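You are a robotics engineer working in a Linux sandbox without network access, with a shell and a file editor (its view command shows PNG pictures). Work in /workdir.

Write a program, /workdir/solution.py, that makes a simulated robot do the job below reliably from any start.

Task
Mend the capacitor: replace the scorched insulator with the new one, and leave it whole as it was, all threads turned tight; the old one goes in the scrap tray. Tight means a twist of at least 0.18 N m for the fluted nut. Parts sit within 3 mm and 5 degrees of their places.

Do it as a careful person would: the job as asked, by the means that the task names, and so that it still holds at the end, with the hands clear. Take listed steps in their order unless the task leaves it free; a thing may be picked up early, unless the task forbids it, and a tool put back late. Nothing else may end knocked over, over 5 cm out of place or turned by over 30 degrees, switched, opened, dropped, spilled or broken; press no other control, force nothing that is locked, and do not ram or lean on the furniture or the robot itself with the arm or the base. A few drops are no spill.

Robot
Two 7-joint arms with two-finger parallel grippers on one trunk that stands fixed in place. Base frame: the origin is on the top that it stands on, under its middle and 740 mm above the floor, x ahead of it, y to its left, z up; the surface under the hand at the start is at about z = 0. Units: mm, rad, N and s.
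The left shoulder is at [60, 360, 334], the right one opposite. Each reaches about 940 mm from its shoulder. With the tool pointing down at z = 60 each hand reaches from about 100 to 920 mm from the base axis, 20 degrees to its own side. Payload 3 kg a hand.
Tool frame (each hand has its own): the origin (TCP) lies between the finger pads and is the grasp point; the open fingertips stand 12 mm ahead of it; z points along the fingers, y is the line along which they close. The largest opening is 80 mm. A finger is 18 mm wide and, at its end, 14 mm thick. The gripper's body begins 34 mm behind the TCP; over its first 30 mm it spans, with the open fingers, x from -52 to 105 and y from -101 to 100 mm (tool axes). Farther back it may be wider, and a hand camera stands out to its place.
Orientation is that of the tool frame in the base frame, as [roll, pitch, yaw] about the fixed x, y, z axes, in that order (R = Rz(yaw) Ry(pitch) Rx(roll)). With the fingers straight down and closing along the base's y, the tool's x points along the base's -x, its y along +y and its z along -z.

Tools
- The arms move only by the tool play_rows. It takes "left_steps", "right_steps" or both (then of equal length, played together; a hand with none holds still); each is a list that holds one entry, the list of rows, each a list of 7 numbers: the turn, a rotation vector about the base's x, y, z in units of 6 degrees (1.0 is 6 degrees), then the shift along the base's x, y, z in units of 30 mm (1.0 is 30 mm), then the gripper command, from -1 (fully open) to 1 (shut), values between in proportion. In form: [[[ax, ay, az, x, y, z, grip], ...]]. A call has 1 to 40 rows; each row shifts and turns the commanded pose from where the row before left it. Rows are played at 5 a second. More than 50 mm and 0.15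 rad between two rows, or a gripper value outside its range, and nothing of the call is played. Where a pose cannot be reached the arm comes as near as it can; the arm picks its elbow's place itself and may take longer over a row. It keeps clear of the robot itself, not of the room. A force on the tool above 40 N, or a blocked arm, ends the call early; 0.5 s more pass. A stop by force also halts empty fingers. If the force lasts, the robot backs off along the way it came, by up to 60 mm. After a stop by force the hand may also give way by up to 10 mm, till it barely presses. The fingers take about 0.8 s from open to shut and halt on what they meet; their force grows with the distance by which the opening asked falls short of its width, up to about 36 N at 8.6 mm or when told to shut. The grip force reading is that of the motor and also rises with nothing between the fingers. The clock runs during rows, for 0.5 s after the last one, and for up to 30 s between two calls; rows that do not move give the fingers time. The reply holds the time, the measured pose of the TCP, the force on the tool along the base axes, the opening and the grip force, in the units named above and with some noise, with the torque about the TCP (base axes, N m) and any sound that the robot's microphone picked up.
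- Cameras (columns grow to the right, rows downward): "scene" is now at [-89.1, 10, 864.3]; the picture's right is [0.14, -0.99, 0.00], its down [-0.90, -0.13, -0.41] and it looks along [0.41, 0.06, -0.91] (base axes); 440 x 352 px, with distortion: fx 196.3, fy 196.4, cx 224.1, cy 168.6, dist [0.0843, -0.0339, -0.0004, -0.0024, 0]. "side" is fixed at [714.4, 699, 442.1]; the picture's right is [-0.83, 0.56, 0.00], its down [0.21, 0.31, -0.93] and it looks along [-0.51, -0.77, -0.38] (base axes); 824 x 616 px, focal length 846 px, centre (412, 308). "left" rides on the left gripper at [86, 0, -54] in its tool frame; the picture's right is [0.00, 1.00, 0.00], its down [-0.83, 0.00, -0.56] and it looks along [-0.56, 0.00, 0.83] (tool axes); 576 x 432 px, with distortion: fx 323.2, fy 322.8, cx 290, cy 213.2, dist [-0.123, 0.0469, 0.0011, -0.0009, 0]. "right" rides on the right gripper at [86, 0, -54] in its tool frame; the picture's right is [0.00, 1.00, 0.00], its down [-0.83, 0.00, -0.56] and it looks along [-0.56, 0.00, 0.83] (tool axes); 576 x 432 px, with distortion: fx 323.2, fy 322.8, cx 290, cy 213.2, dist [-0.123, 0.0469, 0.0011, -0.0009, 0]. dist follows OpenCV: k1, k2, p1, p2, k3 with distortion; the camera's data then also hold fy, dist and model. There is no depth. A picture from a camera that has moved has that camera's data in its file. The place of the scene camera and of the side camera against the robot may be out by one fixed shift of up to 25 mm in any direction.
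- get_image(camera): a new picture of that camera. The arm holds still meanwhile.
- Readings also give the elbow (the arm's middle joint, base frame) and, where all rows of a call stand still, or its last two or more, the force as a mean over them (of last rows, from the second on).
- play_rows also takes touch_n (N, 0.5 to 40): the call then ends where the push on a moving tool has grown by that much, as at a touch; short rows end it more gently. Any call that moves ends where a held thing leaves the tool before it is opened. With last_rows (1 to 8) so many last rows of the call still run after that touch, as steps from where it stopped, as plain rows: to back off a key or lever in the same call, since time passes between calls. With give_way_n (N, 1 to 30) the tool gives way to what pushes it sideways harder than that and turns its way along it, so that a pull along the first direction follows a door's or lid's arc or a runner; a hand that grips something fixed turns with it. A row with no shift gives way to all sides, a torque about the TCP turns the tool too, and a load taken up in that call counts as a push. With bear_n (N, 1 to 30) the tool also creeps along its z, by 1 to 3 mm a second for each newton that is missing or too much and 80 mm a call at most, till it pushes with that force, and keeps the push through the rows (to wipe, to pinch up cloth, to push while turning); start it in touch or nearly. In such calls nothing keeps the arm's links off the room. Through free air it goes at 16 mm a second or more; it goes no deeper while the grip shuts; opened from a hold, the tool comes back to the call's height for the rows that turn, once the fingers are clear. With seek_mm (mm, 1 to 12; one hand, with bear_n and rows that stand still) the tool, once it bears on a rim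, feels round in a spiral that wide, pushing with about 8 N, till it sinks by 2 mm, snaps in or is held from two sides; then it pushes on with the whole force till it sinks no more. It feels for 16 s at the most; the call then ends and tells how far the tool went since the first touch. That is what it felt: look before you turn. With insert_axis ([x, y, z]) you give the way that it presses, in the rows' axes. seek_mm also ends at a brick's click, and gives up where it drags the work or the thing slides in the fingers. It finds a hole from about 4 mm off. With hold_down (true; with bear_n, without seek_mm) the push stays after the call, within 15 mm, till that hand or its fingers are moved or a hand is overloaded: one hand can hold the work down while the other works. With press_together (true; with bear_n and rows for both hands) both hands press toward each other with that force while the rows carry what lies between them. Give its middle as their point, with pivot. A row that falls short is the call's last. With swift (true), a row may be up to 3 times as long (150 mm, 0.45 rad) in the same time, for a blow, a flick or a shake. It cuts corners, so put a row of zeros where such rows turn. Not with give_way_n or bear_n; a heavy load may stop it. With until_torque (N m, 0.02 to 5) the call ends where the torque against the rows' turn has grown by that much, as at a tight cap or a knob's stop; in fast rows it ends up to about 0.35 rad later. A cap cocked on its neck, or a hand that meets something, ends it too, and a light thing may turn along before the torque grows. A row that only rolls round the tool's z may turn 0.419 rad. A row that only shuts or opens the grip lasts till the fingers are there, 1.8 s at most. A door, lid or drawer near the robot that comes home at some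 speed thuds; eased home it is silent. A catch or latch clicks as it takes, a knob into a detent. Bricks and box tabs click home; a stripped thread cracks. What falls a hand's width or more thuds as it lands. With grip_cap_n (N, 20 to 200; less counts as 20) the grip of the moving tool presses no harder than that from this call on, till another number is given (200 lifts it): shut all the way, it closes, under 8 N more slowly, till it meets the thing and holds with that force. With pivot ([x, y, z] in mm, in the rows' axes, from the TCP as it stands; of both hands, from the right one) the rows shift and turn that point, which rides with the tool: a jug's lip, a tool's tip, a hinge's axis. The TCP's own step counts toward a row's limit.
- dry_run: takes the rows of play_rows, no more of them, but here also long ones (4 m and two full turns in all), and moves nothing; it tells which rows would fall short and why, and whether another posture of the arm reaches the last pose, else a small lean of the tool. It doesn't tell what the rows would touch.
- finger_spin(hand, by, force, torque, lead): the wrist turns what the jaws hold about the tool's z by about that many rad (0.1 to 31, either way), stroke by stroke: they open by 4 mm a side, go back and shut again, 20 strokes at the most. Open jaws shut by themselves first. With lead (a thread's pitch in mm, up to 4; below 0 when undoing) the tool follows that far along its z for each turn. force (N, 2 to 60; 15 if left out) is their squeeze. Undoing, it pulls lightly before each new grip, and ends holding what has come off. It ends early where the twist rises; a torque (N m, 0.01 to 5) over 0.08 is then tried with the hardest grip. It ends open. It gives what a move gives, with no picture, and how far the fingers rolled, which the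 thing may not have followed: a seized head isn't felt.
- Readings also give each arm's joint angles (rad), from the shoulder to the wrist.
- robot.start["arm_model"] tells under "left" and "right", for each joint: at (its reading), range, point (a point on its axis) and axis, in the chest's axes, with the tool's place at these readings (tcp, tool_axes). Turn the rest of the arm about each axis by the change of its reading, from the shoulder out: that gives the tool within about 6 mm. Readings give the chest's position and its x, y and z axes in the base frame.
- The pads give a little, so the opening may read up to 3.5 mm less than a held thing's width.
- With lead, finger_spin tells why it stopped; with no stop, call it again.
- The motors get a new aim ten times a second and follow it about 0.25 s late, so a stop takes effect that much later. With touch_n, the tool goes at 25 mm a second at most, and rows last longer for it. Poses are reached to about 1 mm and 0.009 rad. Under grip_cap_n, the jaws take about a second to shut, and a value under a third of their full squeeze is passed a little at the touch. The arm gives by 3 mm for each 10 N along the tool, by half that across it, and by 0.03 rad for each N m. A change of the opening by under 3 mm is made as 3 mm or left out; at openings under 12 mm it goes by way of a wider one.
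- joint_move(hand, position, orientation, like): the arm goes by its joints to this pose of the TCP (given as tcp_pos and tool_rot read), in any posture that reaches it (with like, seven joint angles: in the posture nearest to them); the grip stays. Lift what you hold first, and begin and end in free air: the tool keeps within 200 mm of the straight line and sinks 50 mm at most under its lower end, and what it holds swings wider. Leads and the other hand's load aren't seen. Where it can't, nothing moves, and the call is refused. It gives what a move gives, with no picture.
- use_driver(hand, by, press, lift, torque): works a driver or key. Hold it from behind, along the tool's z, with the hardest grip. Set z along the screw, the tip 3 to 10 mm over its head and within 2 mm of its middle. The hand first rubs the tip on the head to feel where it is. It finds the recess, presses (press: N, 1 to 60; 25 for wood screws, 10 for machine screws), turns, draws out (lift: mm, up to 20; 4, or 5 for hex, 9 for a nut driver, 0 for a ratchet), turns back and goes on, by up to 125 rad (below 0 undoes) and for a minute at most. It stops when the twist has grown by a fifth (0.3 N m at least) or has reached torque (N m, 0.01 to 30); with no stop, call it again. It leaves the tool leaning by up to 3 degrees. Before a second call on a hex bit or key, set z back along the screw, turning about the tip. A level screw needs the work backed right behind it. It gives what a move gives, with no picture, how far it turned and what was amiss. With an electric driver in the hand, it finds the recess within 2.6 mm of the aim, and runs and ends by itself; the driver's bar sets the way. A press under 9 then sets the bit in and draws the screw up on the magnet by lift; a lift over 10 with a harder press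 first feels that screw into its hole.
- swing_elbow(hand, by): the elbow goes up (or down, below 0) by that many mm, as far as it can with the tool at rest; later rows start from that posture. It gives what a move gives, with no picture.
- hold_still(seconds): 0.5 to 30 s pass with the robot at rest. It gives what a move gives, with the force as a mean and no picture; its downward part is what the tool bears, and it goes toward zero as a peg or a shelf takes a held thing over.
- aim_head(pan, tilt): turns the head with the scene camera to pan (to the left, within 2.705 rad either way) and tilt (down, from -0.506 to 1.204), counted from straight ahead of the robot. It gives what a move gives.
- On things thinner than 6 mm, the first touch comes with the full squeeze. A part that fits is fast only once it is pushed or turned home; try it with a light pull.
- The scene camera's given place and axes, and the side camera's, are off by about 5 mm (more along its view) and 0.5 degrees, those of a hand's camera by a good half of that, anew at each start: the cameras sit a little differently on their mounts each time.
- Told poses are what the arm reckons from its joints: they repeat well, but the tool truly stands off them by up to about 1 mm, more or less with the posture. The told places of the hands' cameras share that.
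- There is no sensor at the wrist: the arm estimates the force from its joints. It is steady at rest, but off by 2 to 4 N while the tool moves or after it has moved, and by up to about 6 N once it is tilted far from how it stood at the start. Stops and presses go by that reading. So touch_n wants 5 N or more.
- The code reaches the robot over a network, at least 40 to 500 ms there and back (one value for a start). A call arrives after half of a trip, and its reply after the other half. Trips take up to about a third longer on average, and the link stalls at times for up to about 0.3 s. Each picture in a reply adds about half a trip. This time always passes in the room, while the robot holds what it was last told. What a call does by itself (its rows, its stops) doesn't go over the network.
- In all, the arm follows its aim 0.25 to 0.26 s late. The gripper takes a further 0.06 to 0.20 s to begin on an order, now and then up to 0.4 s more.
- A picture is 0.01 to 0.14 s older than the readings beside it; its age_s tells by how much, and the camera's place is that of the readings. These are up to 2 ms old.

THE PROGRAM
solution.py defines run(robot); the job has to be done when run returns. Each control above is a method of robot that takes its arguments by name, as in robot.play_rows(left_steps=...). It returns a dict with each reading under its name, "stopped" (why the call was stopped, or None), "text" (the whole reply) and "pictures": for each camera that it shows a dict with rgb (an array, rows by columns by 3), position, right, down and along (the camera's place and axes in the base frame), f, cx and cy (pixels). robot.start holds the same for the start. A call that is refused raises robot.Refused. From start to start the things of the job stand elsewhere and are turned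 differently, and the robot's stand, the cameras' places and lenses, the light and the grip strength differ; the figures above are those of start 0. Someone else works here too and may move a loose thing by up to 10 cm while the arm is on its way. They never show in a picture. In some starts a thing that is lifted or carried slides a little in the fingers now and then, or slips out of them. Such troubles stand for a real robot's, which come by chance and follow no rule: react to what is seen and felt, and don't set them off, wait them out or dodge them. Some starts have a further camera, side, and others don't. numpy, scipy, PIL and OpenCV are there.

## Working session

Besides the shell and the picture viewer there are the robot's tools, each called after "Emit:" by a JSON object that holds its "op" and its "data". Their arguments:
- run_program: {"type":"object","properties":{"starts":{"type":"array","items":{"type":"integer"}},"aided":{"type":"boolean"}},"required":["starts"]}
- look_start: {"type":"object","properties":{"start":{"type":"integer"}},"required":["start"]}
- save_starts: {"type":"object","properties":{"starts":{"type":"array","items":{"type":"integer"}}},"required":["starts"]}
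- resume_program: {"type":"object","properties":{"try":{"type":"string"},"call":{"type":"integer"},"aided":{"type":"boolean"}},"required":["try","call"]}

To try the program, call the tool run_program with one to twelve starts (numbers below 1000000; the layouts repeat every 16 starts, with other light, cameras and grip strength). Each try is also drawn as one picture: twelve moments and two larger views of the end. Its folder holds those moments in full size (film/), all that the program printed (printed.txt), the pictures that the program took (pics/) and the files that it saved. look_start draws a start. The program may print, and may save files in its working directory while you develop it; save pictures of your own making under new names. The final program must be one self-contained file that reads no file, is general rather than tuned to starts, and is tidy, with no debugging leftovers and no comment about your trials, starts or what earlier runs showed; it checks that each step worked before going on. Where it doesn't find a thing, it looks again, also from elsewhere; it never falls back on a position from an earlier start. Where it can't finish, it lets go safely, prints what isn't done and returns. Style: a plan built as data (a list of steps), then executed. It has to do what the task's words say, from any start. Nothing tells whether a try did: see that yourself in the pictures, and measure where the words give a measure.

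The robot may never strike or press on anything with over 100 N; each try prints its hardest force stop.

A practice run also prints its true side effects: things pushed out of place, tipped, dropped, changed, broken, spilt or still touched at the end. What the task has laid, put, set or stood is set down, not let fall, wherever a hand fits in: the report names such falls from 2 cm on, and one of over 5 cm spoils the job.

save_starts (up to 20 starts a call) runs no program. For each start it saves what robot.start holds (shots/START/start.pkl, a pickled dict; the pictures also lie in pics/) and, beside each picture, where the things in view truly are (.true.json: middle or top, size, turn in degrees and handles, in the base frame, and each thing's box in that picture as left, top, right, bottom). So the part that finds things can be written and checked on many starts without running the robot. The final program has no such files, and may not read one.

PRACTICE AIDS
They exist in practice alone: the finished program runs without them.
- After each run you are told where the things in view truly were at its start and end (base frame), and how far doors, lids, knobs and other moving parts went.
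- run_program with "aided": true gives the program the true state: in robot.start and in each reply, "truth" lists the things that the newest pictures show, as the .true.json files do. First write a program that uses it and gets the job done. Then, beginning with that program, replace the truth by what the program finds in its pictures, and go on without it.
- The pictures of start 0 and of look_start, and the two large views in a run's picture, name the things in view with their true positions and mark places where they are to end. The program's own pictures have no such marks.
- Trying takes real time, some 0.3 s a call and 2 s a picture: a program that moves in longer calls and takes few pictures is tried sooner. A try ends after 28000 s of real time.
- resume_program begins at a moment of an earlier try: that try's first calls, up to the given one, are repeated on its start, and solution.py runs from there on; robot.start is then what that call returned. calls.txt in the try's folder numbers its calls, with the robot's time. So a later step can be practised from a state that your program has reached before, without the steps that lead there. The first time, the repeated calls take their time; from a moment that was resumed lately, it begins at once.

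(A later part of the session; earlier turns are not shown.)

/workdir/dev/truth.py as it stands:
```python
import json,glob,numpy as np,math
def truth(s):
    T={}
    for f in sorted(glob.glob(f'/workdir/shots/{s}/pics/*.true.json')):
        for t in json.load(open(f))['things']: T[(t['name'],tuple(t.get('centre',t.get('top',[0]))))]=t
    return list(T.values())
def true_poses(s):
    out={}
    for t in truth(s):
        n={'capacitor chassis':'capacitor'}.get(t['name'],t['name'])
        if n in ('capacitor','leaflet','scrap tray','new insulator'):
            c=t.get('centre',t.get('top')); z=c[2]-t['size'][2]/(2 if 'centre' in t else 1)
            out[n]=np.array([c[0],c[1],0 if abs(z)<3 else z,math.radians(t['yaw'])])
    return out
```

Emit:
{"op": "run_program", "data": {"starts": [412,413,414,415,428,429,430,431,444,445,446,447]}}

```text
start 412: the program ran to its end; ended at 1009 s after 689 calls; force stops 0; side effects: none; picture: runs/047_start412/film.png
truly, at the start (base frame, mm): capacitor chassis middle [218.0, 224.0, 46.0], turned -102.0 degrees; stand-off middle [229.0, 273.0, 28.0], turned -102.0 degrees; stand-off middle [207.0, 175.0, 28.0], turned -102.0 degrees; new insulator middle [253.0, -39.0, 25.0], turned -85.0 degrees; terminal plate middle [218.0, 224.0, 72.0], turned -102.0 degrees; clamp bridge middle [218.0, 224.0, 64.0], turned -102.0 degrees; fluted nut middle [229.0, 273.0, 76.0], turned -102.0 degrees; fluted nut middle [207.0, 175.0, 76.0], turned -102.0 degrees; scorched insulator middle [218.0, 224.0, 50.0], turned -102.0 degrees; scrap top [370.0, -70.0, 4.0], turned -90.0 degrees; leaflet middle [567.0, 106.0, 133.0], turned -81.0 degrees; scrap tray middle [370.0, -70.0, 18.0], turned -90.0 degrees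; spares carton middle [650.0, 700.0, 85.0], turned -93.0 degrees; plate rest middle [240.0, 450.0, 11.0], turned -90.0 degrees; insulator rest middle [253.0, -39.0, 11.0], turned -85.0 degrees
truly, at the end (base frame, mm): capacitor chassis middle [223.0, 221.0, 46.0], turned -102.0 degrees; stand-off middle [233.0, 270.0, 28.0], turned -102.0 degrees; stand-off middle [212.0, 172.0, 28.0], turned -102.0 degrees; new insulator middle [223.0, 222.0, 50.0], turned -102.0 degrees; terminal plate middle [222.0, 222.0, 72.0], turned -102.0 degrees; clamp bridge middle [222.0, 221.0, 64.0], turned -102.0 degrees; fluted nut middle [233.0, 270.0, 76.0], turned -59.0 degrees; fluted nut middle [212.0, 172.0, 76.0], turned -60.0 degrees; scorched insulator middle [372.0, -68.0, 7.0], turned -90.0 degrees; scrap top [372.0, -70.0, 4.0], turned -90.0 degrees; insulator rest middle [253.0, -39.0, 11.0], turned -85.0 degrees; plate rest middle [240.0, 450.0, 11.0], turned -90.0 degrees; leaflet middle [567.0, 106.0, 133.0], turned -81.0 degrees; scrap tray middle [372.0, -70.0, 18.0], turned -90.0 degrees
The capacitor is mended and the scorched insulator lies in the scrap tray.

start 413: the program ran to its end; ended at 952 s after 645 calls; force stops 0; side effects: none; picture: runs/047_start413/film.png
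truly, at the start (base frame, mm): capacitor chassis middle [300.0, 152.0, 46.0], turned -109.0 degrees; stand-off middle [316.0, 199.0, 28.0], turned -109.0 degrees; stand-off middle [283.0, 105.0, 28.0], turned -109.0 degrees; new insulator middle [235.0, -82.0, 25.0], turned -90.0 degrees; terminal plate middle [300.0, 152.0, 72.0], turned -109.0 degrees; clamp bridge middle [300.0, 152.0, 64.0], turned -109.0 degrees; fluted nut middle [316.0, 199.0, 76.0], turned -109.0 degrees; fluted nut middle [283.0, 105.0, 76.0], turned -109.0 degrees; scorched insulator middle [300.0, 152.0, 50.0], turned -109.0 degrees; scrap top [383.0, -166.0, 4.0], turned -104.0 degrees; leaflet middle [578.0, 207.0, 133.0], turned -95.0 degrees; scrap tray middle [383.0, -166.0, 18.0], turned -104.0 degrees
truly, at the end (base frame, mm): capacitor chassis middle [300.0, 152.0, 46.0], turned -109.0 degrees; stand-off middle [316.0, 199.0, 28.0], turned -109.0 degrees; stand-off middle [283.0, 104.0, 28.0], turned -109.0 degrees; new insulator middle [300.0, 152.0, 50.0], turned -109.0 degrees; terminal plate middle [300.0, 153.0, 72.0], turned -109.0 degrees; clamp bridge middle [300.0, 153.0, 64.0], turned -109.0 degrees; fluted nut middle [316.0, 199.0, 76.0], turned -10.0 degrees; fluted nut middle [283.0, 104.0, 76.0], turned -67.0 degrees; scorched insulator middle [385.0, -167.0, 7.0], turned -104.0 degrees; scrap top [384.0, -166.0, 4.0], turned -104.0 degrees; insulator rest middle [235.0, -82.0, 11.0], turned -90.0 degrees; leaflet middle [578.0, 207.0, 133.0], turned -95.0 degrees; plate rest middle [240.0, 400.0, 11.0], turned -90.0 degrees; scrap tray middle [384.0, -166.0, 18.0], turned -104.0 degrees
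The capacitor is mended and the scorched insulator lies in the scrap tray.

start 414: the program ran to its end; ended at 985 s after 664 calls; force stops 0; side effects: none; picture: runs/047_start414/film.png
truly, at the start (base frame, mm): capacitor chassis middle [280.0, 273.0, 46.0], turned -148.0 degrees; stand-off middle [323.0, 299.0, 28.0], turned -148.0 degrees; stand-off middle [238.0, 247.0, 28.0], turned -148.0 degrees; lower plate middle [280.0, 273.0, 45.0], turned -148.0 degrees; new insulator middle [228.0, -48.0, 25.0], turned -86.0 degrees; terminal plate middle [280.0, 273.0, 72.0], turned -148.0 degrees; clamp bridge middle [280.0, 273.0, 64.0], turned -148.0 degrees; fluted nut middle [323.0, 299.0, 76.0], turned -148.0 degrees; fluted nut middle [238.0, 247.0, 76.0], turned -148.0 degrees; scorched insulator middle [280.0, 273.0, 50.0], turned -148.0 degrees; scrap top [374.0, -69.0, 4.0], turned -89.0 degrees; leaflet middle [562.0, 250.0, 133.0], turned -92.0 degrees; plate rest middle [240.0, 500.0, 11.0], turned -90.0 degrees; scrap tray middle [374.0, -69.0, 18.0], turned -89.0 degrees
truly, at the end (base frame, mm): capacitor chassis middle [284.0, 273.0, 46.0], turned -148.0 degrees; stand-off middle [326.0, 299.0, 28.0], turned -148.0 degrees; stand-off middle [241.0, 246.0, 28.0], turned -148.0 degrees; lower plate middle [284.0, 273.0, 45.0], turned -148.0 degrees; new insulator middle [283.0, 274.0, 50.0], turned -148.0 degrees; terminal plate middle [283.0, 274.0, 72.0], turned -148.0 degrees; clamp bridge middle [283.0, 273.0, 64.0], turned -148.0 degrees; fluted nut middle [326.0, 299.0, 76.0], turned 172.0 degrees; fluted nut middle [241.0, 246.0, 76.0], turned 136.0 degrees; scorched insulator middle [374.0, -67.0,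 7.0], turned -88.0 degrees; scrap top [374.0, -69.0, 4.0], turned -89.0 degrees; leaflet middle [562.0, 250.0, 133.0], turned -92.0 degrees; plate rest middle [240.0, 500.0, 11.0], turned -90.0 degrees; insulator rest middle [228.0, -48.0, 11.0], turned -86.0 degrees
The capacitor is mended and the scorched insulator lies in the scrap tray.

start 415: the program ran to its end; ended at 1220 s after 687 calls; force stops 0; side effects: none; picture: runs/047_start415/film.png
truly, at the start (base frame, mm): capacitor chassis middle [121.0, 203.0, 46.0], turned -158.0 degrees; stand-off middle [167.0, 222.0, 28.0], turned -158.0 degrees; stand-off middle [75.0, 184.0, 28.0], turned -158.0 degrees; new insulator middle [174.0, -77.0, 25.0], turned -79.0 degrees; terminal plate middle [121.0, 203.0, 72.0], turned -158.0 degrees; clamp bridge middle [121.0, 203.0, 64.0], turned -158.0 degrees; fluted nut middle [167.0, 222.0, 76.0], turned -158.0 degrees; fluted nut middle [75.0, 184.0, 76.0], turned -158.0 degrees; scorched insulator middle [121.0, 203.0, 50.0], turned -158.0 degrees; scrap top [325.0, -104.0, 4.0], turned -103.0 degrees; leaflet middle [511.0, 267.0, 133.0], turned -87.0 degrees; spares carton middle [600.0, 700.0, 85.0], turned -93.0 degrees; plate rest middle [190.0, 450.0, 11.0], turned -90.0 degrees; scrap tray middle [325.0, -104.0, 18.0], turned -103.0 degrees
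truly, at the end (base frame, mm): capacitor chassis middle [121.0, 197.0, 46.0], turned -159.0 degrees; stand-off middle [168.0, 215.0, 28.0], turned -159.0 degrees; stand-off middle [74.0, 179.0, 28.0], turned -159.0 degrees; new insulator middle [121.0, 198.0, 50.0], turned -159.0 degrees; terminal plate middle [121.0, 198.0, 72.0], turned -159.0 degrees; clamp bridge middle [120.0, 198.0, 64.0], turned -159.0 degrees; fluted nut middle [168.0, 215.0, 76.0], turned -105.0 degrees; fluted nut middle [74.0, 179.0, 76.0], turned -131.0 degrees; scorched insulator middle [324.0, -105.0, 7.0], turned 77.0 degrees; scrap top [325.0, -104.0, 4.0], turned -103.0 degrees; insulator rest middle [174.0, -77.0, 11.0], turned -79.0 degrees; leaflet middle [511.0, 267.0, 133.0], turned -87.0 degrees; plate rest middle [190.0, 450.0, 11.0], turned -90.0 degrees
The capacitor is mended and the scorched insulator lies in the scrap tray.

start 428: the program ran to its end; ended at 974 s after 706 calls; force stops 0; side effects: none; picture: runs/047_start428/film.png
truly, at the start (base frame, mm): capacitor chassis middle [218.0, 224.0, 46.0], turned -102.0 degrees; stand-off middle [229.0, 273.0, 28.0], turned -102.0 degrees; stand-off middle [207.0, 175.0, 28.0], turned -102.0 degrees; lower plate middle [218.0, 224.0, 45.0], turned -102.0 degrees; new insulator middle [253.0, -39.0, 25.0], turned -84.0 degrees; terminal plate middle [218.0, 224.0, 72.0], turned -102.0 degrees; clamp bridge middle [218.0, 224.0, 64.0], turned -102.0 degrees; fluted nut middle [229.0, 273.0, 76.0], turned -102.0 degrees; fluted nut middle [207.0, 175.0, 76.0], turned -102.0 degrees; scorched insulator middle [218.0, 224.0, 50.0], turned -102.0 degrees; scrap top [370.0, -70.0, 4.0],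 turned -90.0 degrees; leaflet middle [567.0, 106.0, 133.0], turned -81.0 degrees; scrap tray middle [370.0, -70.0, 18.0], turned -90.0 degrees; spares carton middle [650.0, 700.0, 85.0], turned -93.0 degrees; plate rest middle [240.0, 450.0, 11.0], turned -90.0 degrees; insulator rest middle [253.0, -39.0, 11.0], turned -84.0 degrees
truly, at the end (base frame, mm): capacitor chassis middle [223.0, 219.0, 46.0], turned -103.0 degrees; stand-off middle [234.0, 268.0, 28.0], turned -103.0 degrees; stand-off middle [212.0, 170.0, 28.0], turned -103.0 degrees; lower plate middle [223.0, 219.0, 45.0], turned -103.0 degrees; new insulator middle [223.0, 219.0, 50.0], turned -103.0 degrees; terminal plate middle [222.0, 219.0, 72.0], turned -103.0 degrees; clamp bridge middle [223.0, 219.0, 64.0], turned -102.0 degrees; fluted nut middle [234.0, 268.0, 76.0], turned -73.0 degrees; fluted nut middle [212.0, 170.0, 76.0], turned -48.0 degrees; scorched insulator middle [372.0, -68.0, 7.0], turned -90.0 degrees; scrap top [372.0, -70.0, 4.0], turned -90.0 degrees; insulator rest middle [253.0, -39.0, 11.0], turned -84.0 degrees; plate rest middle [240.0, 450.0, 11.0], turned -90.0 degrees; leaflet middle [567.0, 106.0, 133.0], turned -81.0 degrees; scrap tray middle [372.0, -70.0, 18.0], turned -90.0 degrees
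The capacitor is mended and the scorched insulator lies in the scrap tray.

start 429: the program ran to its end; ended at 972 s after 705 calls; force stops 0; side effects: none; picture: runs/047_start429/film.png
truly, at the start (base frame, mm): capacitor chassis middle [300.0, 152.0, 46.0], turned -109.0 degrees; stand-off middle [316.0, 199.0, 28.0], turned -109.0 degrees; stand-off middle [283.0, 105.0, 28.0], turned -109.0 degrees; new insulator middle [235.0, -82.0, 25.0], turned -90.0 degrees; terminal plate middle [300.0, 152.0, 72.0], turned -109.0 degrees; clamp bridge middle [300.0, 152.0, 64.0], turned -109.0 degrees; fluted nut middle [316.0, 199.0, 76.0], turned -109.0 degrees; fluted nut middle [283.0, 105.0, 76.0], turned -109.0 degrees; scorched insulator middle [300.0, 152.0, 50.0], turned -109.0 degrees; scrap top [383.0, -166.0, 4.0], turned -104.0 degrees; leaflet middle [578.0, 207.0, 133.0], turned -95.0 degrees; scrap tray middle [383.0, -166.0, 18.0], turned -104.0 degrees; spares carton middle [650.0, 650.0, 85.0], turned -93.0 degrees; plate rest middle [240.0, 400.0, 11.0], turned -90.0 degrees; insulator rest middle [235.0, -82.0, 11.0], turned -90.0 degrees
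truly, at the end (base frame, mm): capacitor chassis middle [300.0, 152.0, 46.0], turned -109.0 degrees; stand-off middle [316.0, 199.0, 28.0], turned -109.0 degrees; stand-off middle [283.0, 104.0, 28.0], turned -109.0 degrees; new insulator middle [300.0, 151.0, 50.0], turned -109.0 degrees; terminal plate middle [300.0, 152.0, 72.0], turned -109.0 degrees; clamp bridge middle [299.0, 152.0, 64.0], turned -109.0 degrees; fluted nut middle [316.0, 199.0, 76.0], turned -130.0 degrees; fluted nut middle [284.0, 104.0, 76.0], turned -11.0 degrees; scorched insulator middle [384.0, -163.0, 7.0], turned -105.0 degrees; scrap top [383.0, -166.0, 4.0], turned -104.0 degrees; insulator rest middle [235.0, -82.0, 11.0], turned -90.0 degrees; leaflet middle [578.0, 207.0, 133.0], turned -95.0 degrees; plate rest middle [240.0, 400.0, 11.0], turned -90.0 degrees; scrap tray middle [383.0, -166.0, 18.0], turned -104.0 degrees
take off clamp bridge: the clamp bridge slipped out of the fingers
scrap scorched insulator: the scorched insulator slipped out of the fingers
The capacitor is mended and the scorched insulator lies in the scrap tray.

start 430: the program ran to its end; ended at 992 s after 659 calls; force stops 0; side effects: none; picture: runs/047_start430/film.png
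truly, at the start (base frame, mm): capacitor chassis middle [280.0, 273.0, 46.0], turned -148.0 degrees; stand-off middle [323.0, 299.0, 28.0], turned -148.0 degrees; stand-off middle [238.0, 247.0, 28.0], turned -148.0 degrees; lower plate middle [280.0, 273.0, 45.0], turned -148.0 degrees; new insulator middle [228.0, -48.0, 25.0], turned -86.0 degrees; terminal plate middle [280.0, 273.0, 72.0], turned -148.0 degrees; clamp bridge middle [280.0, 273.0, 64.0], turned -148.0 degrees; fluted nut middle [323.0, 299.0, 76.0], turned -148.0 degrees; fluted nut middle [238.0, 247.0, 76.0], turned -148.0 degrees; scorched insulator middle [280.0, 273.0, 50.0], turned -148.0 degrees; scrap top [374.0, -69.0, 4.0], turned -89.0 degrees; leaflet middle [562.0, 250.0, 133.0], turned -92.0 degrees; plate rest middle [240.0, 500.0, 11.0], turned -90.0 degrees; scrap tray middle [374.0, -69.0, 18.0], turned -89.0 degrees
truly, at the end (base frame, mm): capacitor chassis middle [287.0, 272.0, 46.0], turned -148.0 degrees; stand-off middle [329.0, 299.0, 28.0], turned -148.0 degrees; stand-off middle [244.0, 246.0, 28.0], turned -148.0 degrees; lower plate middle [287.0, 273.0, 45.0], turned -148.0 degrees; new insulator middle [287.0, 273.0, 50.0], turned -148.0 degrees; terminal plate middle [287.0, 273.0, 72.0], turned -148.0 degrees; clamp bridge middle [287.0, 273.0, 64.0], turned -148.0 degrees; fluted nut middle [329.0, 299.0, 76.0], turned 171.0 degrees; fluted nut middle [244.0, 246.0, 76.0], turned 142.0 degrees; scorched insulator middle [375.0, -67.0, 7.0], turned -89.0 degrees; scrap top [375.0, -69.0, 4.0], turned -89.0 degrees; leaflet middle [562.0, 250.0, 133.0], turned -92.0 degrees; plate rest middle [240.0, 500.0, 11.0], turned -90.0 degrees; insulator rest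 middle [228.0, -48.0, 11.0], turned -86.0 degrees
The capacitor is mended and the scorched insulator lies in the scrap tray.

start 431: the program ran to its end; ended at 1015 s after 729 calls; force stops 0; side effects: none; picture: runs/047_start431/film.png
truly, at the start (base frame, mm): capacitor chassis middle [121.0, 203.0, 46.0], turned -158.0 degrees; stand-off middle [167.0, 222.0, 28.0], turned -158.0 degrees; stand-off middle [75.0, 184.0, 28.0], turned -158.0 degrees; new insulator middle [174.0, -77.0, 25.0], turned -79.0 degrees; terminal plate middle [121.0, 203.0, 72.0], turned -158.0 degrees; clamp bridge middle [121.0, 203.0, 64.0], turned -158.0 degrees; fluted nut middle [167.0, 222.0, 76.0], turned -158.0 degrees; fluted nut middle [75.0, 184.0, 76.0], turned -158.0 degrees; scorched insulator middle [121.0, 203.0, 50.0], turned -158.0 degrees; scrap top [325.0, -104.0, 4.0], turned -103.0 degrees; leaflet middle [511.0, 267.0, 133.0], turned -87.0 degrees; scrap tray middle [325.0, -104.0, 18.0], turned -103.0 degrees; spares carton middle [600.0, 700.0, 85.0], turned -93.0 degrees; plate rest middle [190.0, 450.0, 11.0], turned -90.0 degrees; insulator rest middle [174.0, -77.0, 11.0], turned -79.0 degrees
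truly, at the end (base frame, mm): capacitor chassis middle [123.0, 199.0, 46.0], turned -158.0 degrees; stand-off middle [169.0, 218.0, 28.0], turned -158.0 degrees; stand-off middle [77.0, 180.0, 28.0], turned -158.0 degrees; new insulator middle [124.0, 200.0, 50.0], turned -157.0 degrees; terminal plate middle [123.0, 200.0, 72.0], turned -158.0 degrees; clamp bridge middle [123.0, 200.0, 64.0], turned -158.0 degrees; fluted nut middle [169.0, 218.0, 76.0], turned 160.0 degrees; fluted nut middle [77.0, 180.0, 76.0], turned -146.0 degrees; scorched insulator middle [325.0, -101.0, 7.0], turned -103.0 degrees; scrap top [325.0, -104.0, 4.0], turned -103.0 degrees; insulator rest middle [174.0, -77.0, 11.0], turned -79.0 degrees; plate rest middle [190.0, 450.0, 11.0], turned -90.0 degrees; leaflet middle [511.0, 267.0, 133.0], turned -87.0 degrees
screw tight second nut: the right arm was stopped: out of reach
inspect capacitor: the hand has no way to look from
inspect capacitor: the hand has no way to look from
inspect capacitor: the hand has no way to look from
inspect capacitor: the hand has no way to look from
inspect capacitor: the hand has no way to look from
inspect capacitor: the hand has no way to look from
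inspect capacitor: the hand has no way to look from
inspect capacitor: the hand has no way to look from
inspect capacitor: the hand has no way to look from
inspect capacitor: the hand has no way to look from
Not done: inspect capacitor; withdraw

start 444: the program ran to its end; ended at 1157 s after 718 calls; force stops 0; side effects: none; picture: runs/047_start444/film.png
truly, at the start (base frame, mm): capacitor chassis middle [218.0, 224.0, 46.0], turned -102.0 degrees; stand-off middle [229.0, 273.0, 28.0], turned -102.0 degrees; stand-off middle [207.0, 175.0, 28.0], turned -102.0 degrees; new insulator middle [253.0, -39.0, 25.0], turned -85.0 degrees; terminal plate middle [218.0, 224.0, 72.0], turned -102.0 degrees; clamp bridge middle [218.0, 224.0, 64.0], turned -102.0 degrees; fluted nut middle [229.0, 273.0, 76.0], turned -102.0 degrees; fluted nut middle [207.0, 175.0, 76.0], turned -102.0 degrees; scorched insulator middle [218.0, 224.0, 50.0], turned -102.0 degrees; scrap top [370.0, -70.0, 4.0], turned -90.0 degrees; leaflet middle [567.0, 106.0, 133.0], turned -81.0 degrees; plate rest middle [240.0, 450.0, 11.0], turned -90.0 degrees; scrap tray middle [370.0, -70.0, 18.0], turned -90.0 degrees; spares carton middle [650.0, 700.0, 85.0], turned -93.0 degrees; insulator rest middle [253.0, -39.0, 11.0], turned -85.0 degrees
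truly, at the end (base frame, mm): capacitor chassis middle [223.0, 219.0, 46.0], turned -102.0 degrees; stand-off middle [234.0, 268.0, 28.0], turned -102.0 degrees; stand-off middle [212.0, 171.0, 28.0], turned -102.0 degrees; new insulator middle [223.0, 220.0, 50.0], turned -102.0 degrees; terminal plate middle [223.0, 220.0, 72.0], turned -102.0 degrees; clamp bridge middle [222.0, 220.0, 64.0], turned -102.0 degrees; fluted nut middle [234.0, 268.0, 76.0], turned -63.0 degrees; fluted nut middle [212.0, 171.0, 76.0], turned -88.0 degrees; scorched insulator middle [373.0, -67.0, 7.0], turned -90.0 degrees; scrap top [373.0, -70.0, 4.0], turned -90.0 degrees; insulator rest middle [253.0, -39.0, 11.0], turned -84.0 degrees; plate rest middle [240.0, 450.0, 11.0], turned -90.0 degrees; leaflet middle [567.0, 106.0, 133.0], turned -81.0 degrees; scrap tray middle [373.0, -70.0, 18.0], turned -90.0 degrees
The capacitor is mended and the scorched insulator lies in the scrap tray.

start 445: the program ran to its end; ended at 1095 s after 776 calls; force stops 0; side effects: none; picture: runs/047_start445/film.png
truly, at the start (base frame, mm): capacitor chassis middle [300.0, 152.0, 46.0], turned -109.0 degrees; stand-off middle [316.0, 199.0, 28.0], turned -109.0 degrees; stand-off middle [283.0, 105.0, 28.0], turned -109.0 degrees; lower plate middle [300.0, 152.0, 45.0], turned -109.0 degrees; new insulator middle [235.0, -82.0, 25.0], turned -90.0 degrees; terminal plate middle [300.0, 152.0, 72.0], turned -109.0 degrees; clamp bridge middle [300.0, 152.0, 64.0], turned -109.0 degrees; fluted nut middle [316.0, 199.0, 76.0], turned -109.0 degrees; fluted nut middle [283.0, 105.0, 76.0], turned -109.0 degrees; scorched insulator middle [300.0, 152.0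, 50.0], turned -109.0 degrees; scrap top [383.0, -166.0, 4.0], turned -104.0 degrees; scrap tray middle [383.0, -166.0, 18.0], turned -104.0 degrees; leaflet middle [578.0, 207.0, 133.0], turned -95.0 degrees; spares carton middle [650.0, 650.0, 85.0], turned -93.0 degrees; insulator rest middle [235.0, -82.0, 11.0], turned -90.0 degrees; plate rest middle [240.0, 400.0, 11.0], turned -90.0 degrees
truly, at the end (base frame, mm): capacitor chassis middle [300.0, 151.0, 46.0], turned -109.0 degrees; stand-off middle [316.0, 199.0, 28.0], turned -109.0 degrees; stand-off middle [283.0, 104.0, 28.0], turned -109.0 degrees; lower plate middle [300.0, 152.0, 45.0], turned -109.0 degrees; new insulator middle [300.0, 152.0, 50.0], turned -109.0 degrees; terminal plate middle [300.0, 152.0, 72.0], turned -109.0 degrees; clamp bridge middle [299.0, 152.0, 64.0], turned -109.0 degrees; fluted nut middle [316.0, 199.0, 76.0], turned -143.0 degrees; fluted nut middle [284.0, 104.0, 76.0], turned -19.0 degrees; scorched insulator middle [384.0, -165.0, 7.0], turned -104.0 degrees; scrap top [383.0, -166.0, 4.0], turned -104.0 degrees; insulator rest middle [235.0, -82.0, 11.0], turned -90.0 degrees; leaflet middle [578.0, 207.0, 133.0], turned -95.0 degrees; plate rest middle [240.0, 400.0, 11.0], turned -90.0 degrees; scrap tray middle [383.0, -166.0, 18.0], turned -104.0 degrees
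take off terminal plate: the terminal plate slipped out of the fingers
put on clamp bridge: the clamp bridge slipped out of the fingers
The capacitor is mended and the scorched insulator lies in the scrap tray.

start 446: the program ran to its end; ended at 1027 s after 681 calls; force stops 0; side effects: none; picture: runs/047_start446/film.png
truly, at the start (base frame, mm): capacitor chassis middle [280.0, 273.0, 46.0], turned -148.0 degrees; stand-off middle [323.0, 299.0, 28.0], turned -148.0 degrees; stand-off middle [238.0, 247.0, 28.0], turned -148.0 degrees; lower plate middle [280.0, 273.0, 45.0], turned -148.0 degrees; new insulator middle [228.0, -48.0, 25.0], turned -86.0 degrees; terminal plate middle [280.0, 273.0, 72.0], turned -148.0 degrees; clamp bridge middle [280.0, 273.0, 64.0], turned -148.0 degrees; fluted nut middle [323.0, 299.0, 76.0], turned -148.0 degrees; fluted nut middle [238.0, 247.0, 76.0], turned -148.0 degrees; scorched insulator middle [280.0, 273.0, 50.0], turned -148.0 degrees; scrap top [374.0, -69.0, 4.0], turned -89.0 degrees; leaflet middle [562.0, 250.0, 133.0], turned -92.0 degrees; scrap tray middle [374.0, -69.0, 18.0], turned -89.0 degrees; plate rest middle [240.0, 500.0, 11.0], turned -90.0 degrees; spares carton middle [650.0, 750.0, 85.0], turned -93.0 degrees
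truly, at the end (base frame, mm): capacitor chassis middle [285.0, 272.0, 46.0], turned -149.0 degrees; stand-off middle [328.0, 298.0, 28.0], turned -148.0 degrees; stand-off middle [243.0, 246.0, 28.0], turned -149.0 degrees; lower plate middle [286.0, 272.0, 45.0], turned -148.0 degrees; new insulator middle [286.0, 272.0, 50.0], turned -148.0 degrees; terminal plate middle [286.0, 274.0, 72.0], turned -149.0 degrees; clamp bridge middle [286.0, 273.0, 64.0], turned -149.0 degrees; fluted nut middle [328.0, 298.0, 76.0], turned 173.0 degrees; fluted nut middle [243.0, 246.0, 76.0], turned 173.0 degrees; scorched insulator middle [375.0, -67.0, 7.0], turned -89.0 degrees; scrap top [375.0, -69.0, 4.0], turned -89.0 degrees; leaflet middle [562.0, 250.0, 133.0], turned -92.0 degrees; plate rest middle [240.0, 500.0, 11.0], turned -90.0 degrees; insulator rest middle [228.0, -48.0, 11.0], turned -86.0 degrees
The capacitor is mended and the scorched insulator lies in the scrap tray.

start 447: the program ran to its end; ended at 1168 s after 689 calls; force stops 0; side effects: none; picture: runs/047_start447/film.png
truly, at the start (base frame, mm): capacitor chassis middle [121.0, 203.0, 46.0], turned -158.0 degrees; stand-off middle [167.0, 222.0, 28.0], turned -158.0 degrees; stand-off middle [75.0, 184.0, 28.0], turned -158.0 degrees; lower plate middle [121.0, 203.0, 45.0], turned -158.0 degrees; new insulator middle [174.0, -77.0, 25.0], turned -79.0 degrees; terminal plate middle [121.0, 203.0, 72.0], turned -158.0 degrees; clamp bridge middle [121.0, 203.0, 64.0], turned -158.0 degrees; fluted nut middle [167.0, 222.0, 76.0], turned -158.0 degrees; fluted nut middle [75.0, 184.0, 76.0], turned -158.0 degrees; scorched insulator middle [121.0, 203.0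, 50.0], turned -158.0 degrees; scrap top [325.0, -104.0, 4.0], turned -103.0 degrees; spares carton middle [600.0, 700.0, 85.0], turned -93.0 degrees; leaflet middle [511.0, 267.0, 133.0], turned -87.0 degrees; plate rest middle [190.0, 450.0, 11.0], turned -90.0 degrees; scrap tray middle [325.0, -104.0, 18.0], turned -103.0 degrees
truly, at the end (base frame, mm): capacitor chassis middle [122.0, 200.0, 46.0], turned -155.0 degrees; stand-off middle [167.0, 221.0, 28.0], turned -155.0 degrees; stand-off middle [77.0, 178.0, 28.0], turned -155.0 degrees; lower plate middle [122.0, 200.0, 45.0], turned -154.0 degrees; new insulator middle [123.0, 200.0, 50.0], turned -154.0 degrees; terminal plate middle [123.0, 200.0, 72.0], turned -155.0 degrees; clamp bridge middle [122.0, 200.0, 64.0], turned -155.0 degrees; fluted nut middle [167.0, 221.0, 76.0], turned -150.0 degrees; fluted nut middle [77.0, 178.0, 76.0], turned -130.0 degrees; scorched insulator middle [327.0, -107.0, 7.0], turned 77.0 degrees; scrap top [327.0, -105.0, 4.0], turned -103.0 degrees; insulator rest middle [174.0, -77.0, 11.0], turned -79.0 degrees; leaflet middle [511.0, 267.0, 133.0], turned -87.0 degrees; plate rest middle [190.0, 450.0, 11.0], turned -90.0 degrees
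The capacitor is mended and the scorched insulator lies in the scrap tray.
```

```bash
cd /workdir; tail -100 runs/047_start431/calls.txt | awk '{printf "%s:%s:%s ", $1,$2,$4}'; echo; ls runs/047_start431/pics | tail -5; sed -n 1,132p src/b_arm.py
```

```text
630:843.9:play_rows 631:844.0:dry_run 632:844.0:dry_run 633:844.1:get_image 634:847.0:play_rows 635:847.8:play_rows 636:848.9:play_rows 637:849.7:play_rows 638:852.0:play_rows 639:853.4:play_rows 640:855.7:play_rows 641:856.5:play_rows 642:857.6:play_rows 643:858.4:play_rows 644:860.7:play_rows 645:861.8:play_rows 646:864.2:play_rows 647:864.9:play_rows 648:865.9:play_rows 649:868.2:play_rows 650:869.6:play_rows 651:869.6:get_image 652:872.1:play_rows 653:872.8:play_rows 654:873.6:play_rows 655:874.7:play_rows 656:877.1:play_rows 657:878.0:play_rows 658:880.4:play_rows 659:881.3:play_rows 660:883.7:play_rows 661:885.0:play_rows 662:887.5:play_rows 663:888.6:play_rows 664:891.0:play_rows 665:891.9:play_rows 666:892.0:get_image 667:894.5:play_rows 668:895.3:play_rows 669:896.4:play_rows 670:898.9:play_rows 671:899.8:play_rows 672:902.2:play_rows 673:903.1:play_rows 674:905.5:play_rows 675:906.8:play_rows 676:909.2:play_rows 677:910.3:play_rows 678:912.6:play_rows 679:913.6:play_rows 680:913.6:get_image 681:916.1:play_rows 682:916.9:play_rows 683:917.8:play_rows 684:920.4:play_rows 685:921.7:play_rows 686:921.8:get_image 687:924.4:play_rows 688:925.2:play_rows 689:925.9:play_rows 690:943.1:finger_spin 691:943.2:get_image 692:944.7:play_rows 693:945.5:play_rows 694:960.2:finger_spin 695:960.3:get_image 696:962.1:play_rows 697:962.9:play_rows 698:963.9:play_rows 699:965.0:play_rows 700:965.9:play_rows 701:967.1:play_rows 702:980.3:finger_spin 703:980.3:get_image 704:980.8:dry_run 705:981.6:play_rows 706:983.0:play_rows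 707:983.9:play_rows 708:984.0:dry_run 709:985.1:play_rows 710:988.3:play_rows 711:991.6:joint_move 712:991.6:get_image 713:993.4:play_rows 714:996.3:play_rows 715:996.4:get_image 716:997.8:play_rows 717:999.7:play_rows 718:1001.0:play_rows 719:1002.2:play_rows 720:1006.1:play_rows 721:1007.1:play_rows 722:1008.2:play_rows 723:1008.4:dry_run 724:1008.5:dry_run 725:1009.8:play_rows 726:1011.4:play_rows 727:1011.4:get_image 728:1012.7:dry_run 729:1014.9:play_rows 
767_right.png
771_right.json
771_right.png
783_right.json
783_right.png
# ---------------------------------------------------------------- the arms
# A place is a pose of the hand frame. Its yaw is not wrapped, as it stands for how far the wrist is wound.

class Setback(Exception):
    """Something went wrong that another go at the step may mend."""


@dataclass(eq=False)
class Thing:
    name: str
    kind: Kind
    seat: tuple = None         # x and z of its place on the chassis
    mounted: bool = False
    lift: float = 0.0          # how far above its seat it stands on the studs
    tilt: float = 0.0          # the pitch at which it has jammed on them
    pose: np.ndarray = None    # where it was last seen or left
    lost: bool = False         # whether it fell from there and has not been seen since
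    fell: bool = False         # whether it lies as it fell
    berth: np.ndarray = None   # the pose on the table that is kept free for it


PARKING_AZIMUTH, PARKING_RADIUS, PARKING_HEIGHT = 2.3, 620.0, 400.0   # of the left hand, about its own base
FLANGE = np.array([[0.0, 0.0, 207.0]])
# Balls that hold the hand (x, y, z, radius), and points under the forearm, from the flange with x away from the base.
BALLS = np.array([(0, 79, 85, 40), (0, -79, 85, 40), (-82, 0, 85, 40), (0, 0, 109, 72), (0, 0, 210, 61)], float)
FOREARM = np.array([(x, y, z) for x, z in ((50, -60), (0, -60), (-50, -57), (-100, -57), (-150, -57), (-220, -17),
                                           (-300, -7)) for y in (-55, 0, 55)], float)


def pillars_about(parked):
    """Upright rods with round ends (x, y, bottom, top, radius) that hold the parked arm and the mast."""
    base, hub = parked.shoulder[:2], 80 * heading(parked.sense * parked.joints[0] + math.pi / 2)
    return np.array([(*base, 0, 146, 89), (*base, 0, 700, 68), (*base + hub, 330, 408, 59), (*base - hub, 330, 408, 59),
                     (0, 0, 0, 6, 76), (-60, 0, 0, 900, 45)])


def paced(path, pace, turn_pace):
    """The path cut into equal rows of at most pace mm and turn_pace rad."""
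    path = np.array(path)
    shifts, turns = np.linalg.norm(np.diff(path, axis=0).reshape(-1, 2, 3), axis=2).T
    done = np.concatenate([[0], np.cumsum(np.maximum(shifts / pace, turns / turn_pace) + 1e-6)])
    return [*np.column_stack([np.interp(ticks(0, done[-1], 1)[1:], done, column) for column in path.T])]


def hand_underside(opening):
    """Points on the underside of the empty hand, and on the side that comes down when it leans forward."""
    fingers_at = [lattice((-9, 0, 9), (-opening / 2 - out, opening / 2 + out), [z])
                  for out, z in ((0, -12), (14, -12), (20, 16), (26, 24))]
    return np.vstack([lattice(ticks(-32, 32, 11), ticks(-101, 101, 12), [33]),
                      lattice(ticks(-105, 53, 11), ticks(-30, 30, 12), [41]), *fingers_at,
                      lattice([32], (-101, -68, 68, 101), (60, 90, 120)),
                      lattice([53], (-30, 0, 30), (70, 100, 130, 160))])


def footprint(kind, margin=0.0):
    """Points on the underside of a thing."""
    return lattice(*(ticks(-size / 2 - margin, size / 2 + margin, 12) for size in (kind.length, kind.width)), [0])


def fingertips(opening):
    return lattice((-9, 9), (-opening / 2 - 7, opening / 2 + 7), [-12])


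def tip_depth(lean):
    """How far the fingertips reach below the TCP when the hand leans by so much."""
    return 12 * np.cos(lean) + 9 * np.abs(np.sin(lean))


class Arm:
    def __init__(self, robot, side):
        start, model = robot.start, robot.start["arm_model"][side]
        self.robot, self.side, self.reading = robot, side, start
        self.shoulder = np.add(start["chest position"], model["point"][0])
        self.sense = model["axis"][0][2]
        self.wrist_range = model["range"][6]
        self.pillars = []
        self.mount = inverse(hand_frame(start, side)) @ camera_frame(start["pictures"][side])
        self.doubt = 8.0     # how far off the camera's mount may be
        self.opening = self.width
        self.cast = colour_cast(View(start["pictures"][side], hand_frame(start, side), self.mount), self.width)
        self.load = None     # the thing in the fingers
        self.hold = None     # its pose in the hand frame
        self.take_bearings()

    # what the arm knows of itself

    @property
    def width(self):
        return self.reading[self.side + "_width"]

    @property
    def joints(self):
        return self.reading[self.side + "_joint angles"]

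    @property
    def place(self):
        hand = hand_frame(self.reading, self.side)
        return pose_from(hand, self.azimuth(hand[:3, 3]) - self.sense * self.joints[6])

    def take_bearings(self):
        """Go on from the measured pose. The aim that the robot holds is the goal plus a small trim."""
        self.aim, self.goal, self.trim = self.place, self.place, np.zeros(6)

    def azimuth(self, points):
        return np.arctan2(points[..., 1] - self.shoulder[1], points[..., 0] - self.shoulder[0])

    def flanges(self, places):
        """For each place the level pose at the flange whose x points away from the arm's base."""
        points = spread_out(places, FLANGE)[..., 0, :]
        return pose_at(*np.moveaxis(points, -1, 0), self.azimuth(points))

    def balls(self):
        """Balls that hold the hand and the long edges of its load."""
        if not self.load:
            return BALLS
        length, width = self.load.kind.length, self.load.kind.width
        edges = spread_out(self.hold, lattice(ticks(-length / 2, length / 2, 44), (-width / 2, width / 2), [0]))
        return np.vstack([BALLS, np.insert(edges, 3, 6.0, axis=1)])

    def clearance(self, places, rise=0.0):
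        """By how many mm the places, and all up to rise above them, are in range and clear of the robot itself."""
        if rise:
            return np.min([self.clearance(places + z * UP) for z in ticks(0, rise, 50)], 0)
        balls = self.balls()
        flanges, centres = self.flanges(places), spread_out(places, balls[:, :3])
        axis, outward = frame(places)[..., :3, 2], frame(flanges)[..., :3, 0]
        outward = outward - axis * (axis * outward).sum(-1, keepdims=True)
        wrist = flanges[..., :3] - 88 * outward / np.linalg.norm(outward, axis=-1, keepdims=True)
        stretch = np.linalg.norm(wrist - self.shoulder, axis=-1)
        winding = self.sense * (flanges[..., 3] - places[..., 3])
        gaps = [stretch - 209, 700 - stretch, 1000 * (winding - self.wrist_range[0] - 0.25),
                1000 * (self.wrist_range[1] - 0.25 - winding)]
```

View /workdir/runs/047_start431/film.png

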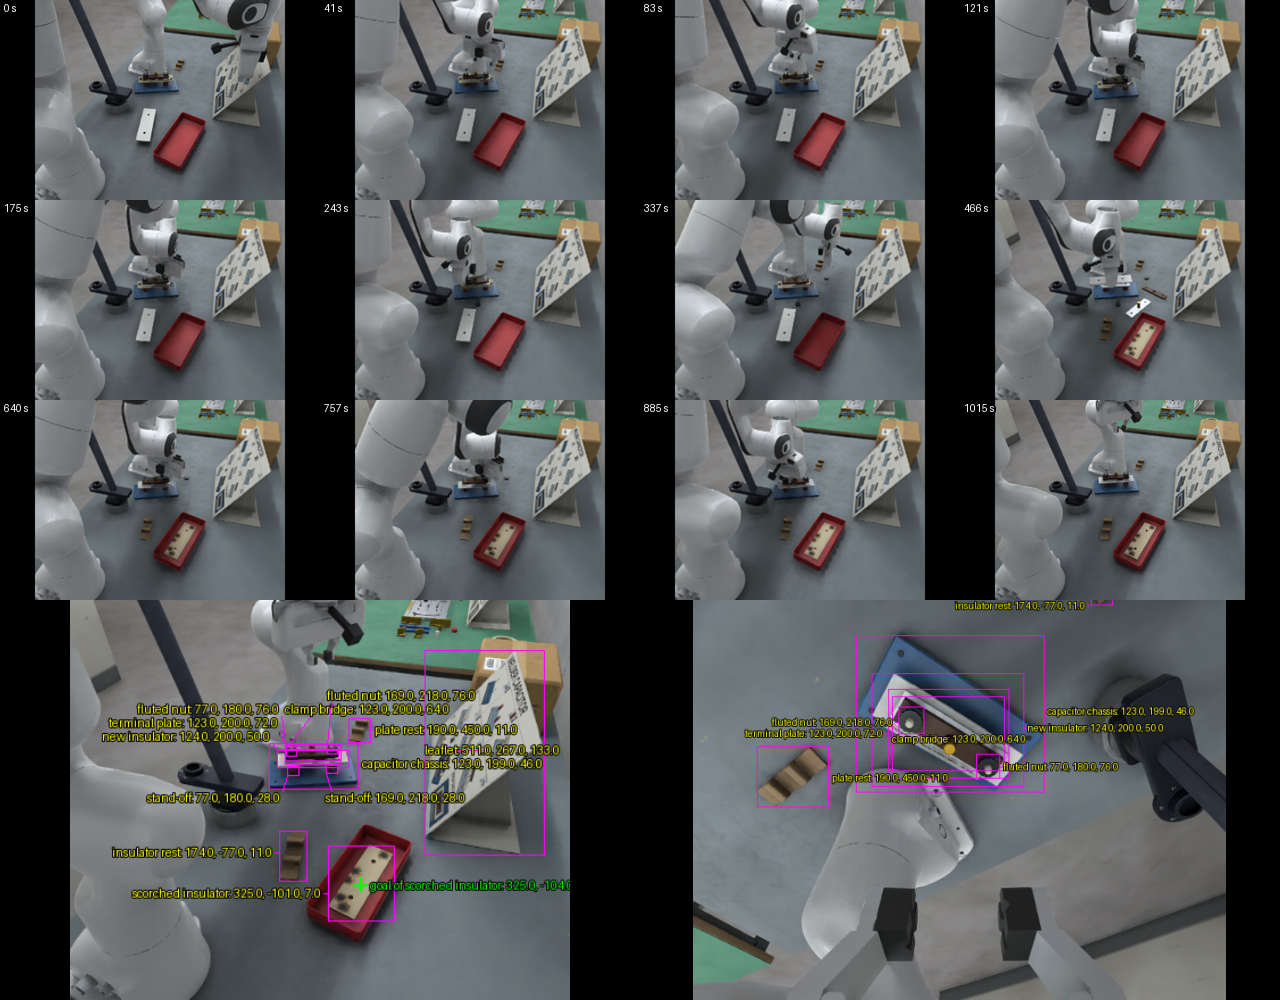

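```bash
cd /workdir; sed -n 1,200p dev/mock.py | cut -c1-220; sed -n 132,165p src/b_arm.py
```

```text
"""Runs the whole plan on a kinematic mock robot with stubbed vision, to catch plain errors."""
exec(open('/workdir/dev/t13.py').read().split("def f(p)")[0])
import traceback
class Mock:
    class Refused(Exception): pass
    def __init__(s,start):
        s.start=start; s.r={k:v for k,v in start.items() if k!='pictures'}; s.n=0; s.rows=0; s.minclear=1e9
        s.yaw={}
        for side in ('left','right'): s.yaw[side]=Arm(s,side).place[3]
    def dry_run(s,**k): s.n+=1; return dict(text='')
    def play_rows(s,**k):
        s.n+=1
        for side in ('left','right'):
            if side+'_steps' not in k: continue
            arm=s.job.arm if side=='right' else s.job.idle_arm
            rows=np.array(k[side+'_steps'][0]); assert 1<=len(rows)<=40 and np.isfinite(rows).all()
            s.rows+=len(rows)
            H=hand_frame(s.r,side)
            for r in rows:
                t=np.linalg.norm(r[:3])*math.radians(6); roll=np.abs(r[:2]).max()<0.02
                if np.linalg.norm(r[3:6])*30>50 or t>(0.419 if roll else 0.15): raise RuntimeError('row too long %s'%r)
                H[:3,:3]=Rotation.from_rotvec(r[:3]*6,degrees=True).as_matrix()@H[:3,:3]; H[:3,3]+=r[3:6]*30
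                p=pose_from(H,s.yaw[side]); s.yaw[side]=p[3]
                if side=='right' and s.job.bare is not None: 
                    c=arm.clearance(p); s.minclear=min(s.minclear,c)
                    if c<0 and arm.load is not s.job.capacitor: print('  clear %.0f'%c,np.round(p,1),arm.load and (arm.load.name,np.round(arm.hold,1)),[f.name for f in traceback.extract_stack()][-8:-2])
            s.r=dict(s.r); s.r[side+'_tcp_pos']=list(H[:3,3]); s.r[side+'_tool_rot']=list(pose_from(H@FLIP)[:2:-1])
            s.r[side+'_joint angles']=[arm.sense*arm.azimuth(H[:3,3])]+[0]*5+[arm.sense*(arm.azimuth(H[:3,3])-s.yaw[side])]
            w=(1-rows[-1,6])*40
            if w<1 and side=='right':
                w=arm.load.kind.grip.width if arm.load else min((t for t in s.job.things.values() if t.kind.grip and t.kind.grip.opening-9<s.r['right_width']<t.kind.grip.opening+3 or t.kind is NUT),key=lambda t:np.linalg
            s.r[side+'_width']=w
        return dict(s.r,stopped=None,text='')
    def finger_spin(s,**k): s.r=dict(s.r,right_width=32); return dict(s.r,stopped=None,text='fingers rolled: 0.2 rose to the torque')
    def get_image(s,camera): s.n+=1; return dict(pictures={camera:s.start['pictures'][camera]})
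def mock(s):
    known=bench(s); m=Mock(known.robot.start); job=m.job=Job(m)
    def recognise(thing,views,reach=130):
        if thing.pose is None: thing.pose=known.things[thing.name].pose.copy()
        thing.lost=False; return True
    job.recognise=recognise; job.check_hold=lambda v: True; job.in_place=lambda p,v: True
    job.look_closely=lambda t: None
    job.measure_lift=lambda nut: None
    def cal(j,t): job.arm.doubt=1.0; [job.look_at(t.pose,z,turn,ahead=35) for z,turn in ((260, 0.0), (180, 1.5), (150, 3.0), (180, -1.5), (140, 0.0))]
    def td(z): job.arm.feel(z); return 0.0
    job.arm.touch_down=td
    globals()['bare_table']=lambda *a: known.bare
    t0=time.time()
    try:
        for st in PLAN:
            if st[0] is Job.calibrate: cal(job,job.capacitor); continue
            if not carry_out(job,st): job.give_up(); return '%d FAILED %s'%(s,title(st))
    except Exception: return '%d %s'%(s,traceback.format_exc()[-700:])
    return '%d ok calls %d rows %d minclear %.0f cpu %.0f'%(s,m.n,m.rows,m.minclear,time.time()-t0)
if __name__=='__main__':
    from multiprocessing import Pool
    with Pool(2) as P:
        for o in P.imap(mock,[int(a) for a in sys.argv[1:]] or range(16)): print(o,flush=True)
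                1000 * (self.wrist_range[1] - 0.25 - winding)]
        for pillar in self.pillars:
            beyond = centres[..., 2] - np.clip(centres[..., 2], *pillar[2:4])
            gaps.append((np.hypot(distance(centres, pillar), beyond) - balls[:, 3] - pillar[4]).min(-1))
        return np.min(gaps, 0)

    def underside(self):
        """Points on the underside of the hand and of its load."""
        if not self.load:
            return hand_underside(max(self.opening, self.width))
        return np.vstack([hand_underside(self.load.kind.grip.width), self.load_underside()])

    def load_underside(self):
        return spread_out(self.hold, footprint(self.load.kind))

    def places_for(self, poses):
        """The places of the hand that put its load at these poses."""
        return compose(poses, relative(self.hold, np.zeros(6)))

    def lowered_to(self, level, places):
        """The places, each at the height at which the load touches the level, or else the fingertips the ground."""
        load, lowest = (spread_out(places, points)[..., 2].min(-1)
                        for points in (self.load_underside(), self.underside()))
        return places + np.maximum(level - load, min(level, TRAY_FLOOR) - lowest)[..., None] * UP

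    def load_pose(self):
        return compose(self.place, self.hold)

    def curve(self, start, end, bow=0.0, turn_from=0.0, turn_till=1.0):
        """A path that sweeps about the arm's own base, bowed outward by a share of its length."""
        polar = [[distance(place, self.shoulder), self.azimuth(place), place[2]] for place in (start, end)]
        t, (radius, azimuth, z) = np.linspace(0, 1, 60), np.linspace(*polar, 60).T
        radius = radius + bow * distance(start, end) * np.sin(math.pi * t)
        angles = [np.interp(t, [turn_from, turn_till], ends) for ends in zip(start[3:], end[3:])]
```

```bash
cd /workdir; sed -n 1,40p dev/t10.py | cut -c1-220; awk '$4=="get_image"{printf "%s:%s ", $1,$2}' runs/047_start431/calls.txt | cut -c1-500; echo; ls runs/047_start431/pics/*.png | head -32 | xargs -n1 basename | tr '\n' ' '; cat runs/047_start431/pics/783_right.json
```

```text
"""Replays the recorded surveys of old runs against the current sources."""
exec(open('/workdir/dev/off.py').read()); exec(open('/workdir/dev/truth.py').read())
import time,os
np.set_printoptions(suppress=True,linewidth=200,precision=2)
class Fake:
    class Refused(Exception): pass
    def __init__(s,start): s.start=start
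    def dry_run(s,**k): return dict(text='')
def err(job,T):
    return ' '.join('%s %.1f/%.1f/%.0f'%(n[:3],distance(t.pose,T[n]),t.pose[2]-T[n][2],math.degrees(wrap(t.pose[3]-T[n][3],math.pi))) for n,t in job.things.items() if t.pose is not None and n in T)
def surveys(run,jobs=None):
    calls=load(run,75); s=int(run.split('start')[1])%16; T=true_poses(s)
    log=open(f'/workdir/runs/{run}/log.txt').read()
    m=re.search(r'\n *(\d+) .*-> None [\d.]+\[([^\]]*)\].* cam ',log); ncal=int(m.group(1)) if m else 999; corr=[float(v) for v in m.group(2).split()][-6:] if m else None
    ns=[n for n in range(1,len(calls)) if calls[n][0]=='get_image' and mkview(calls,n,np.zeros(6)).hand[2,3]>390]
    out=[]
    for i in range(0,len(ns)-3,4):
        g=ns[i:i+4]; late=g[0]>ncal
        job=Job(Fake(calls[0])); views=[mkview(calls,n,corr if late else np.zeros(6)) for n in g]
        job.arm.doubt=1.0 if late else 8.0
        job.look_at=lambda *a,it=iter(views),**k: next(it); t0=time.time()
        try: job.survey(*[job.things[n] for n in ('leaflet','capacitor','scrap tray','new insulator')[:4 if late else 2]]); r='ok'
        except Setback as e: r=str(e)
        out.append('%s %s %s | %s %.0fs'%(run,g[0],r,err(job,T),time.time()-t0))
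        if late and r=='ok': pickle.dump(dict(bare=job.bare,start=calls[0],poses={n:t.pose for n,t in job.things.items()}),open(f'/workdir/dev/bench{s}.pkl','wb'))
    return out
if __name__=='__main__':
    from multiprocessing import Pool
    runs=sys.argv[1:] or [p.split('/')[-2] for p in sorted(glob.glob('/workdir/runs/01[6-9]*/calls.pkl')) if '017' not in p]
    with Pool(2) as P:
        for o in P.imap(surveys,runs): print('\n'.join(o),flush=True)
8:15.9 12:18.6 16:22.0 20:25.5 24:32.8 28:36.1 32:40.0 40:47.8 44:51.1 48:55.0 52:58.5 56:62.1 60:64.8 64:71.7 68:75.2 73:82.7 76:87.0 88:101.3 93:105.4 96:109.5 103:114.5 113:130.3 123:147.8 133:165.5 148:187.6 155:199.6 160:206.6 173:222.1 176:226.3 182:230.6 192:247.3 202:265.2 212:284.5 226:306.3 233:318.1 239:325.1 251:339.9 254:343.9 260:351.9 265:356.8 278:372.8 281:377.0 287:385.4 292:392.4 305:408.1 308:412.1 316:422.9 323:431.0 327:433.5 337:444.4 338:444.5 343:448.4 346:452.6 353:461.

000_left.png 000_right.png 000_scene.png 000_side.png 009_right.png 014_right.png 019_right.png 023_right.png 028_right.png 033_right.png 037_right.png 047_right.png 051_right.png 056_right.png 060_right.png 065_right.png 069_right.png 074_right.png 079_right.png 085_right.png 088_right.png 102_right.png 108_right.png 112_right.png 120_right.png 132_right.png 144_right.png 156_right.png 173_right.png 181_right.png 187_right.png 201_right.png {"position": [223.0, 130.7, 222.8], "right": [-0.5625, -0.8268, 0.0026], "down": [-0.683, 0.4664, 0.562], "along": [-0.466, 0.3144, -0.8271], "f": 323.2, "cx": 290.0, "cy": 213.2, "fy": 322.8, "dist": [-0.123, 0.0469, 0.0011, -0.0009, 0], "model": "radial", "age_s": 0.035}
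```

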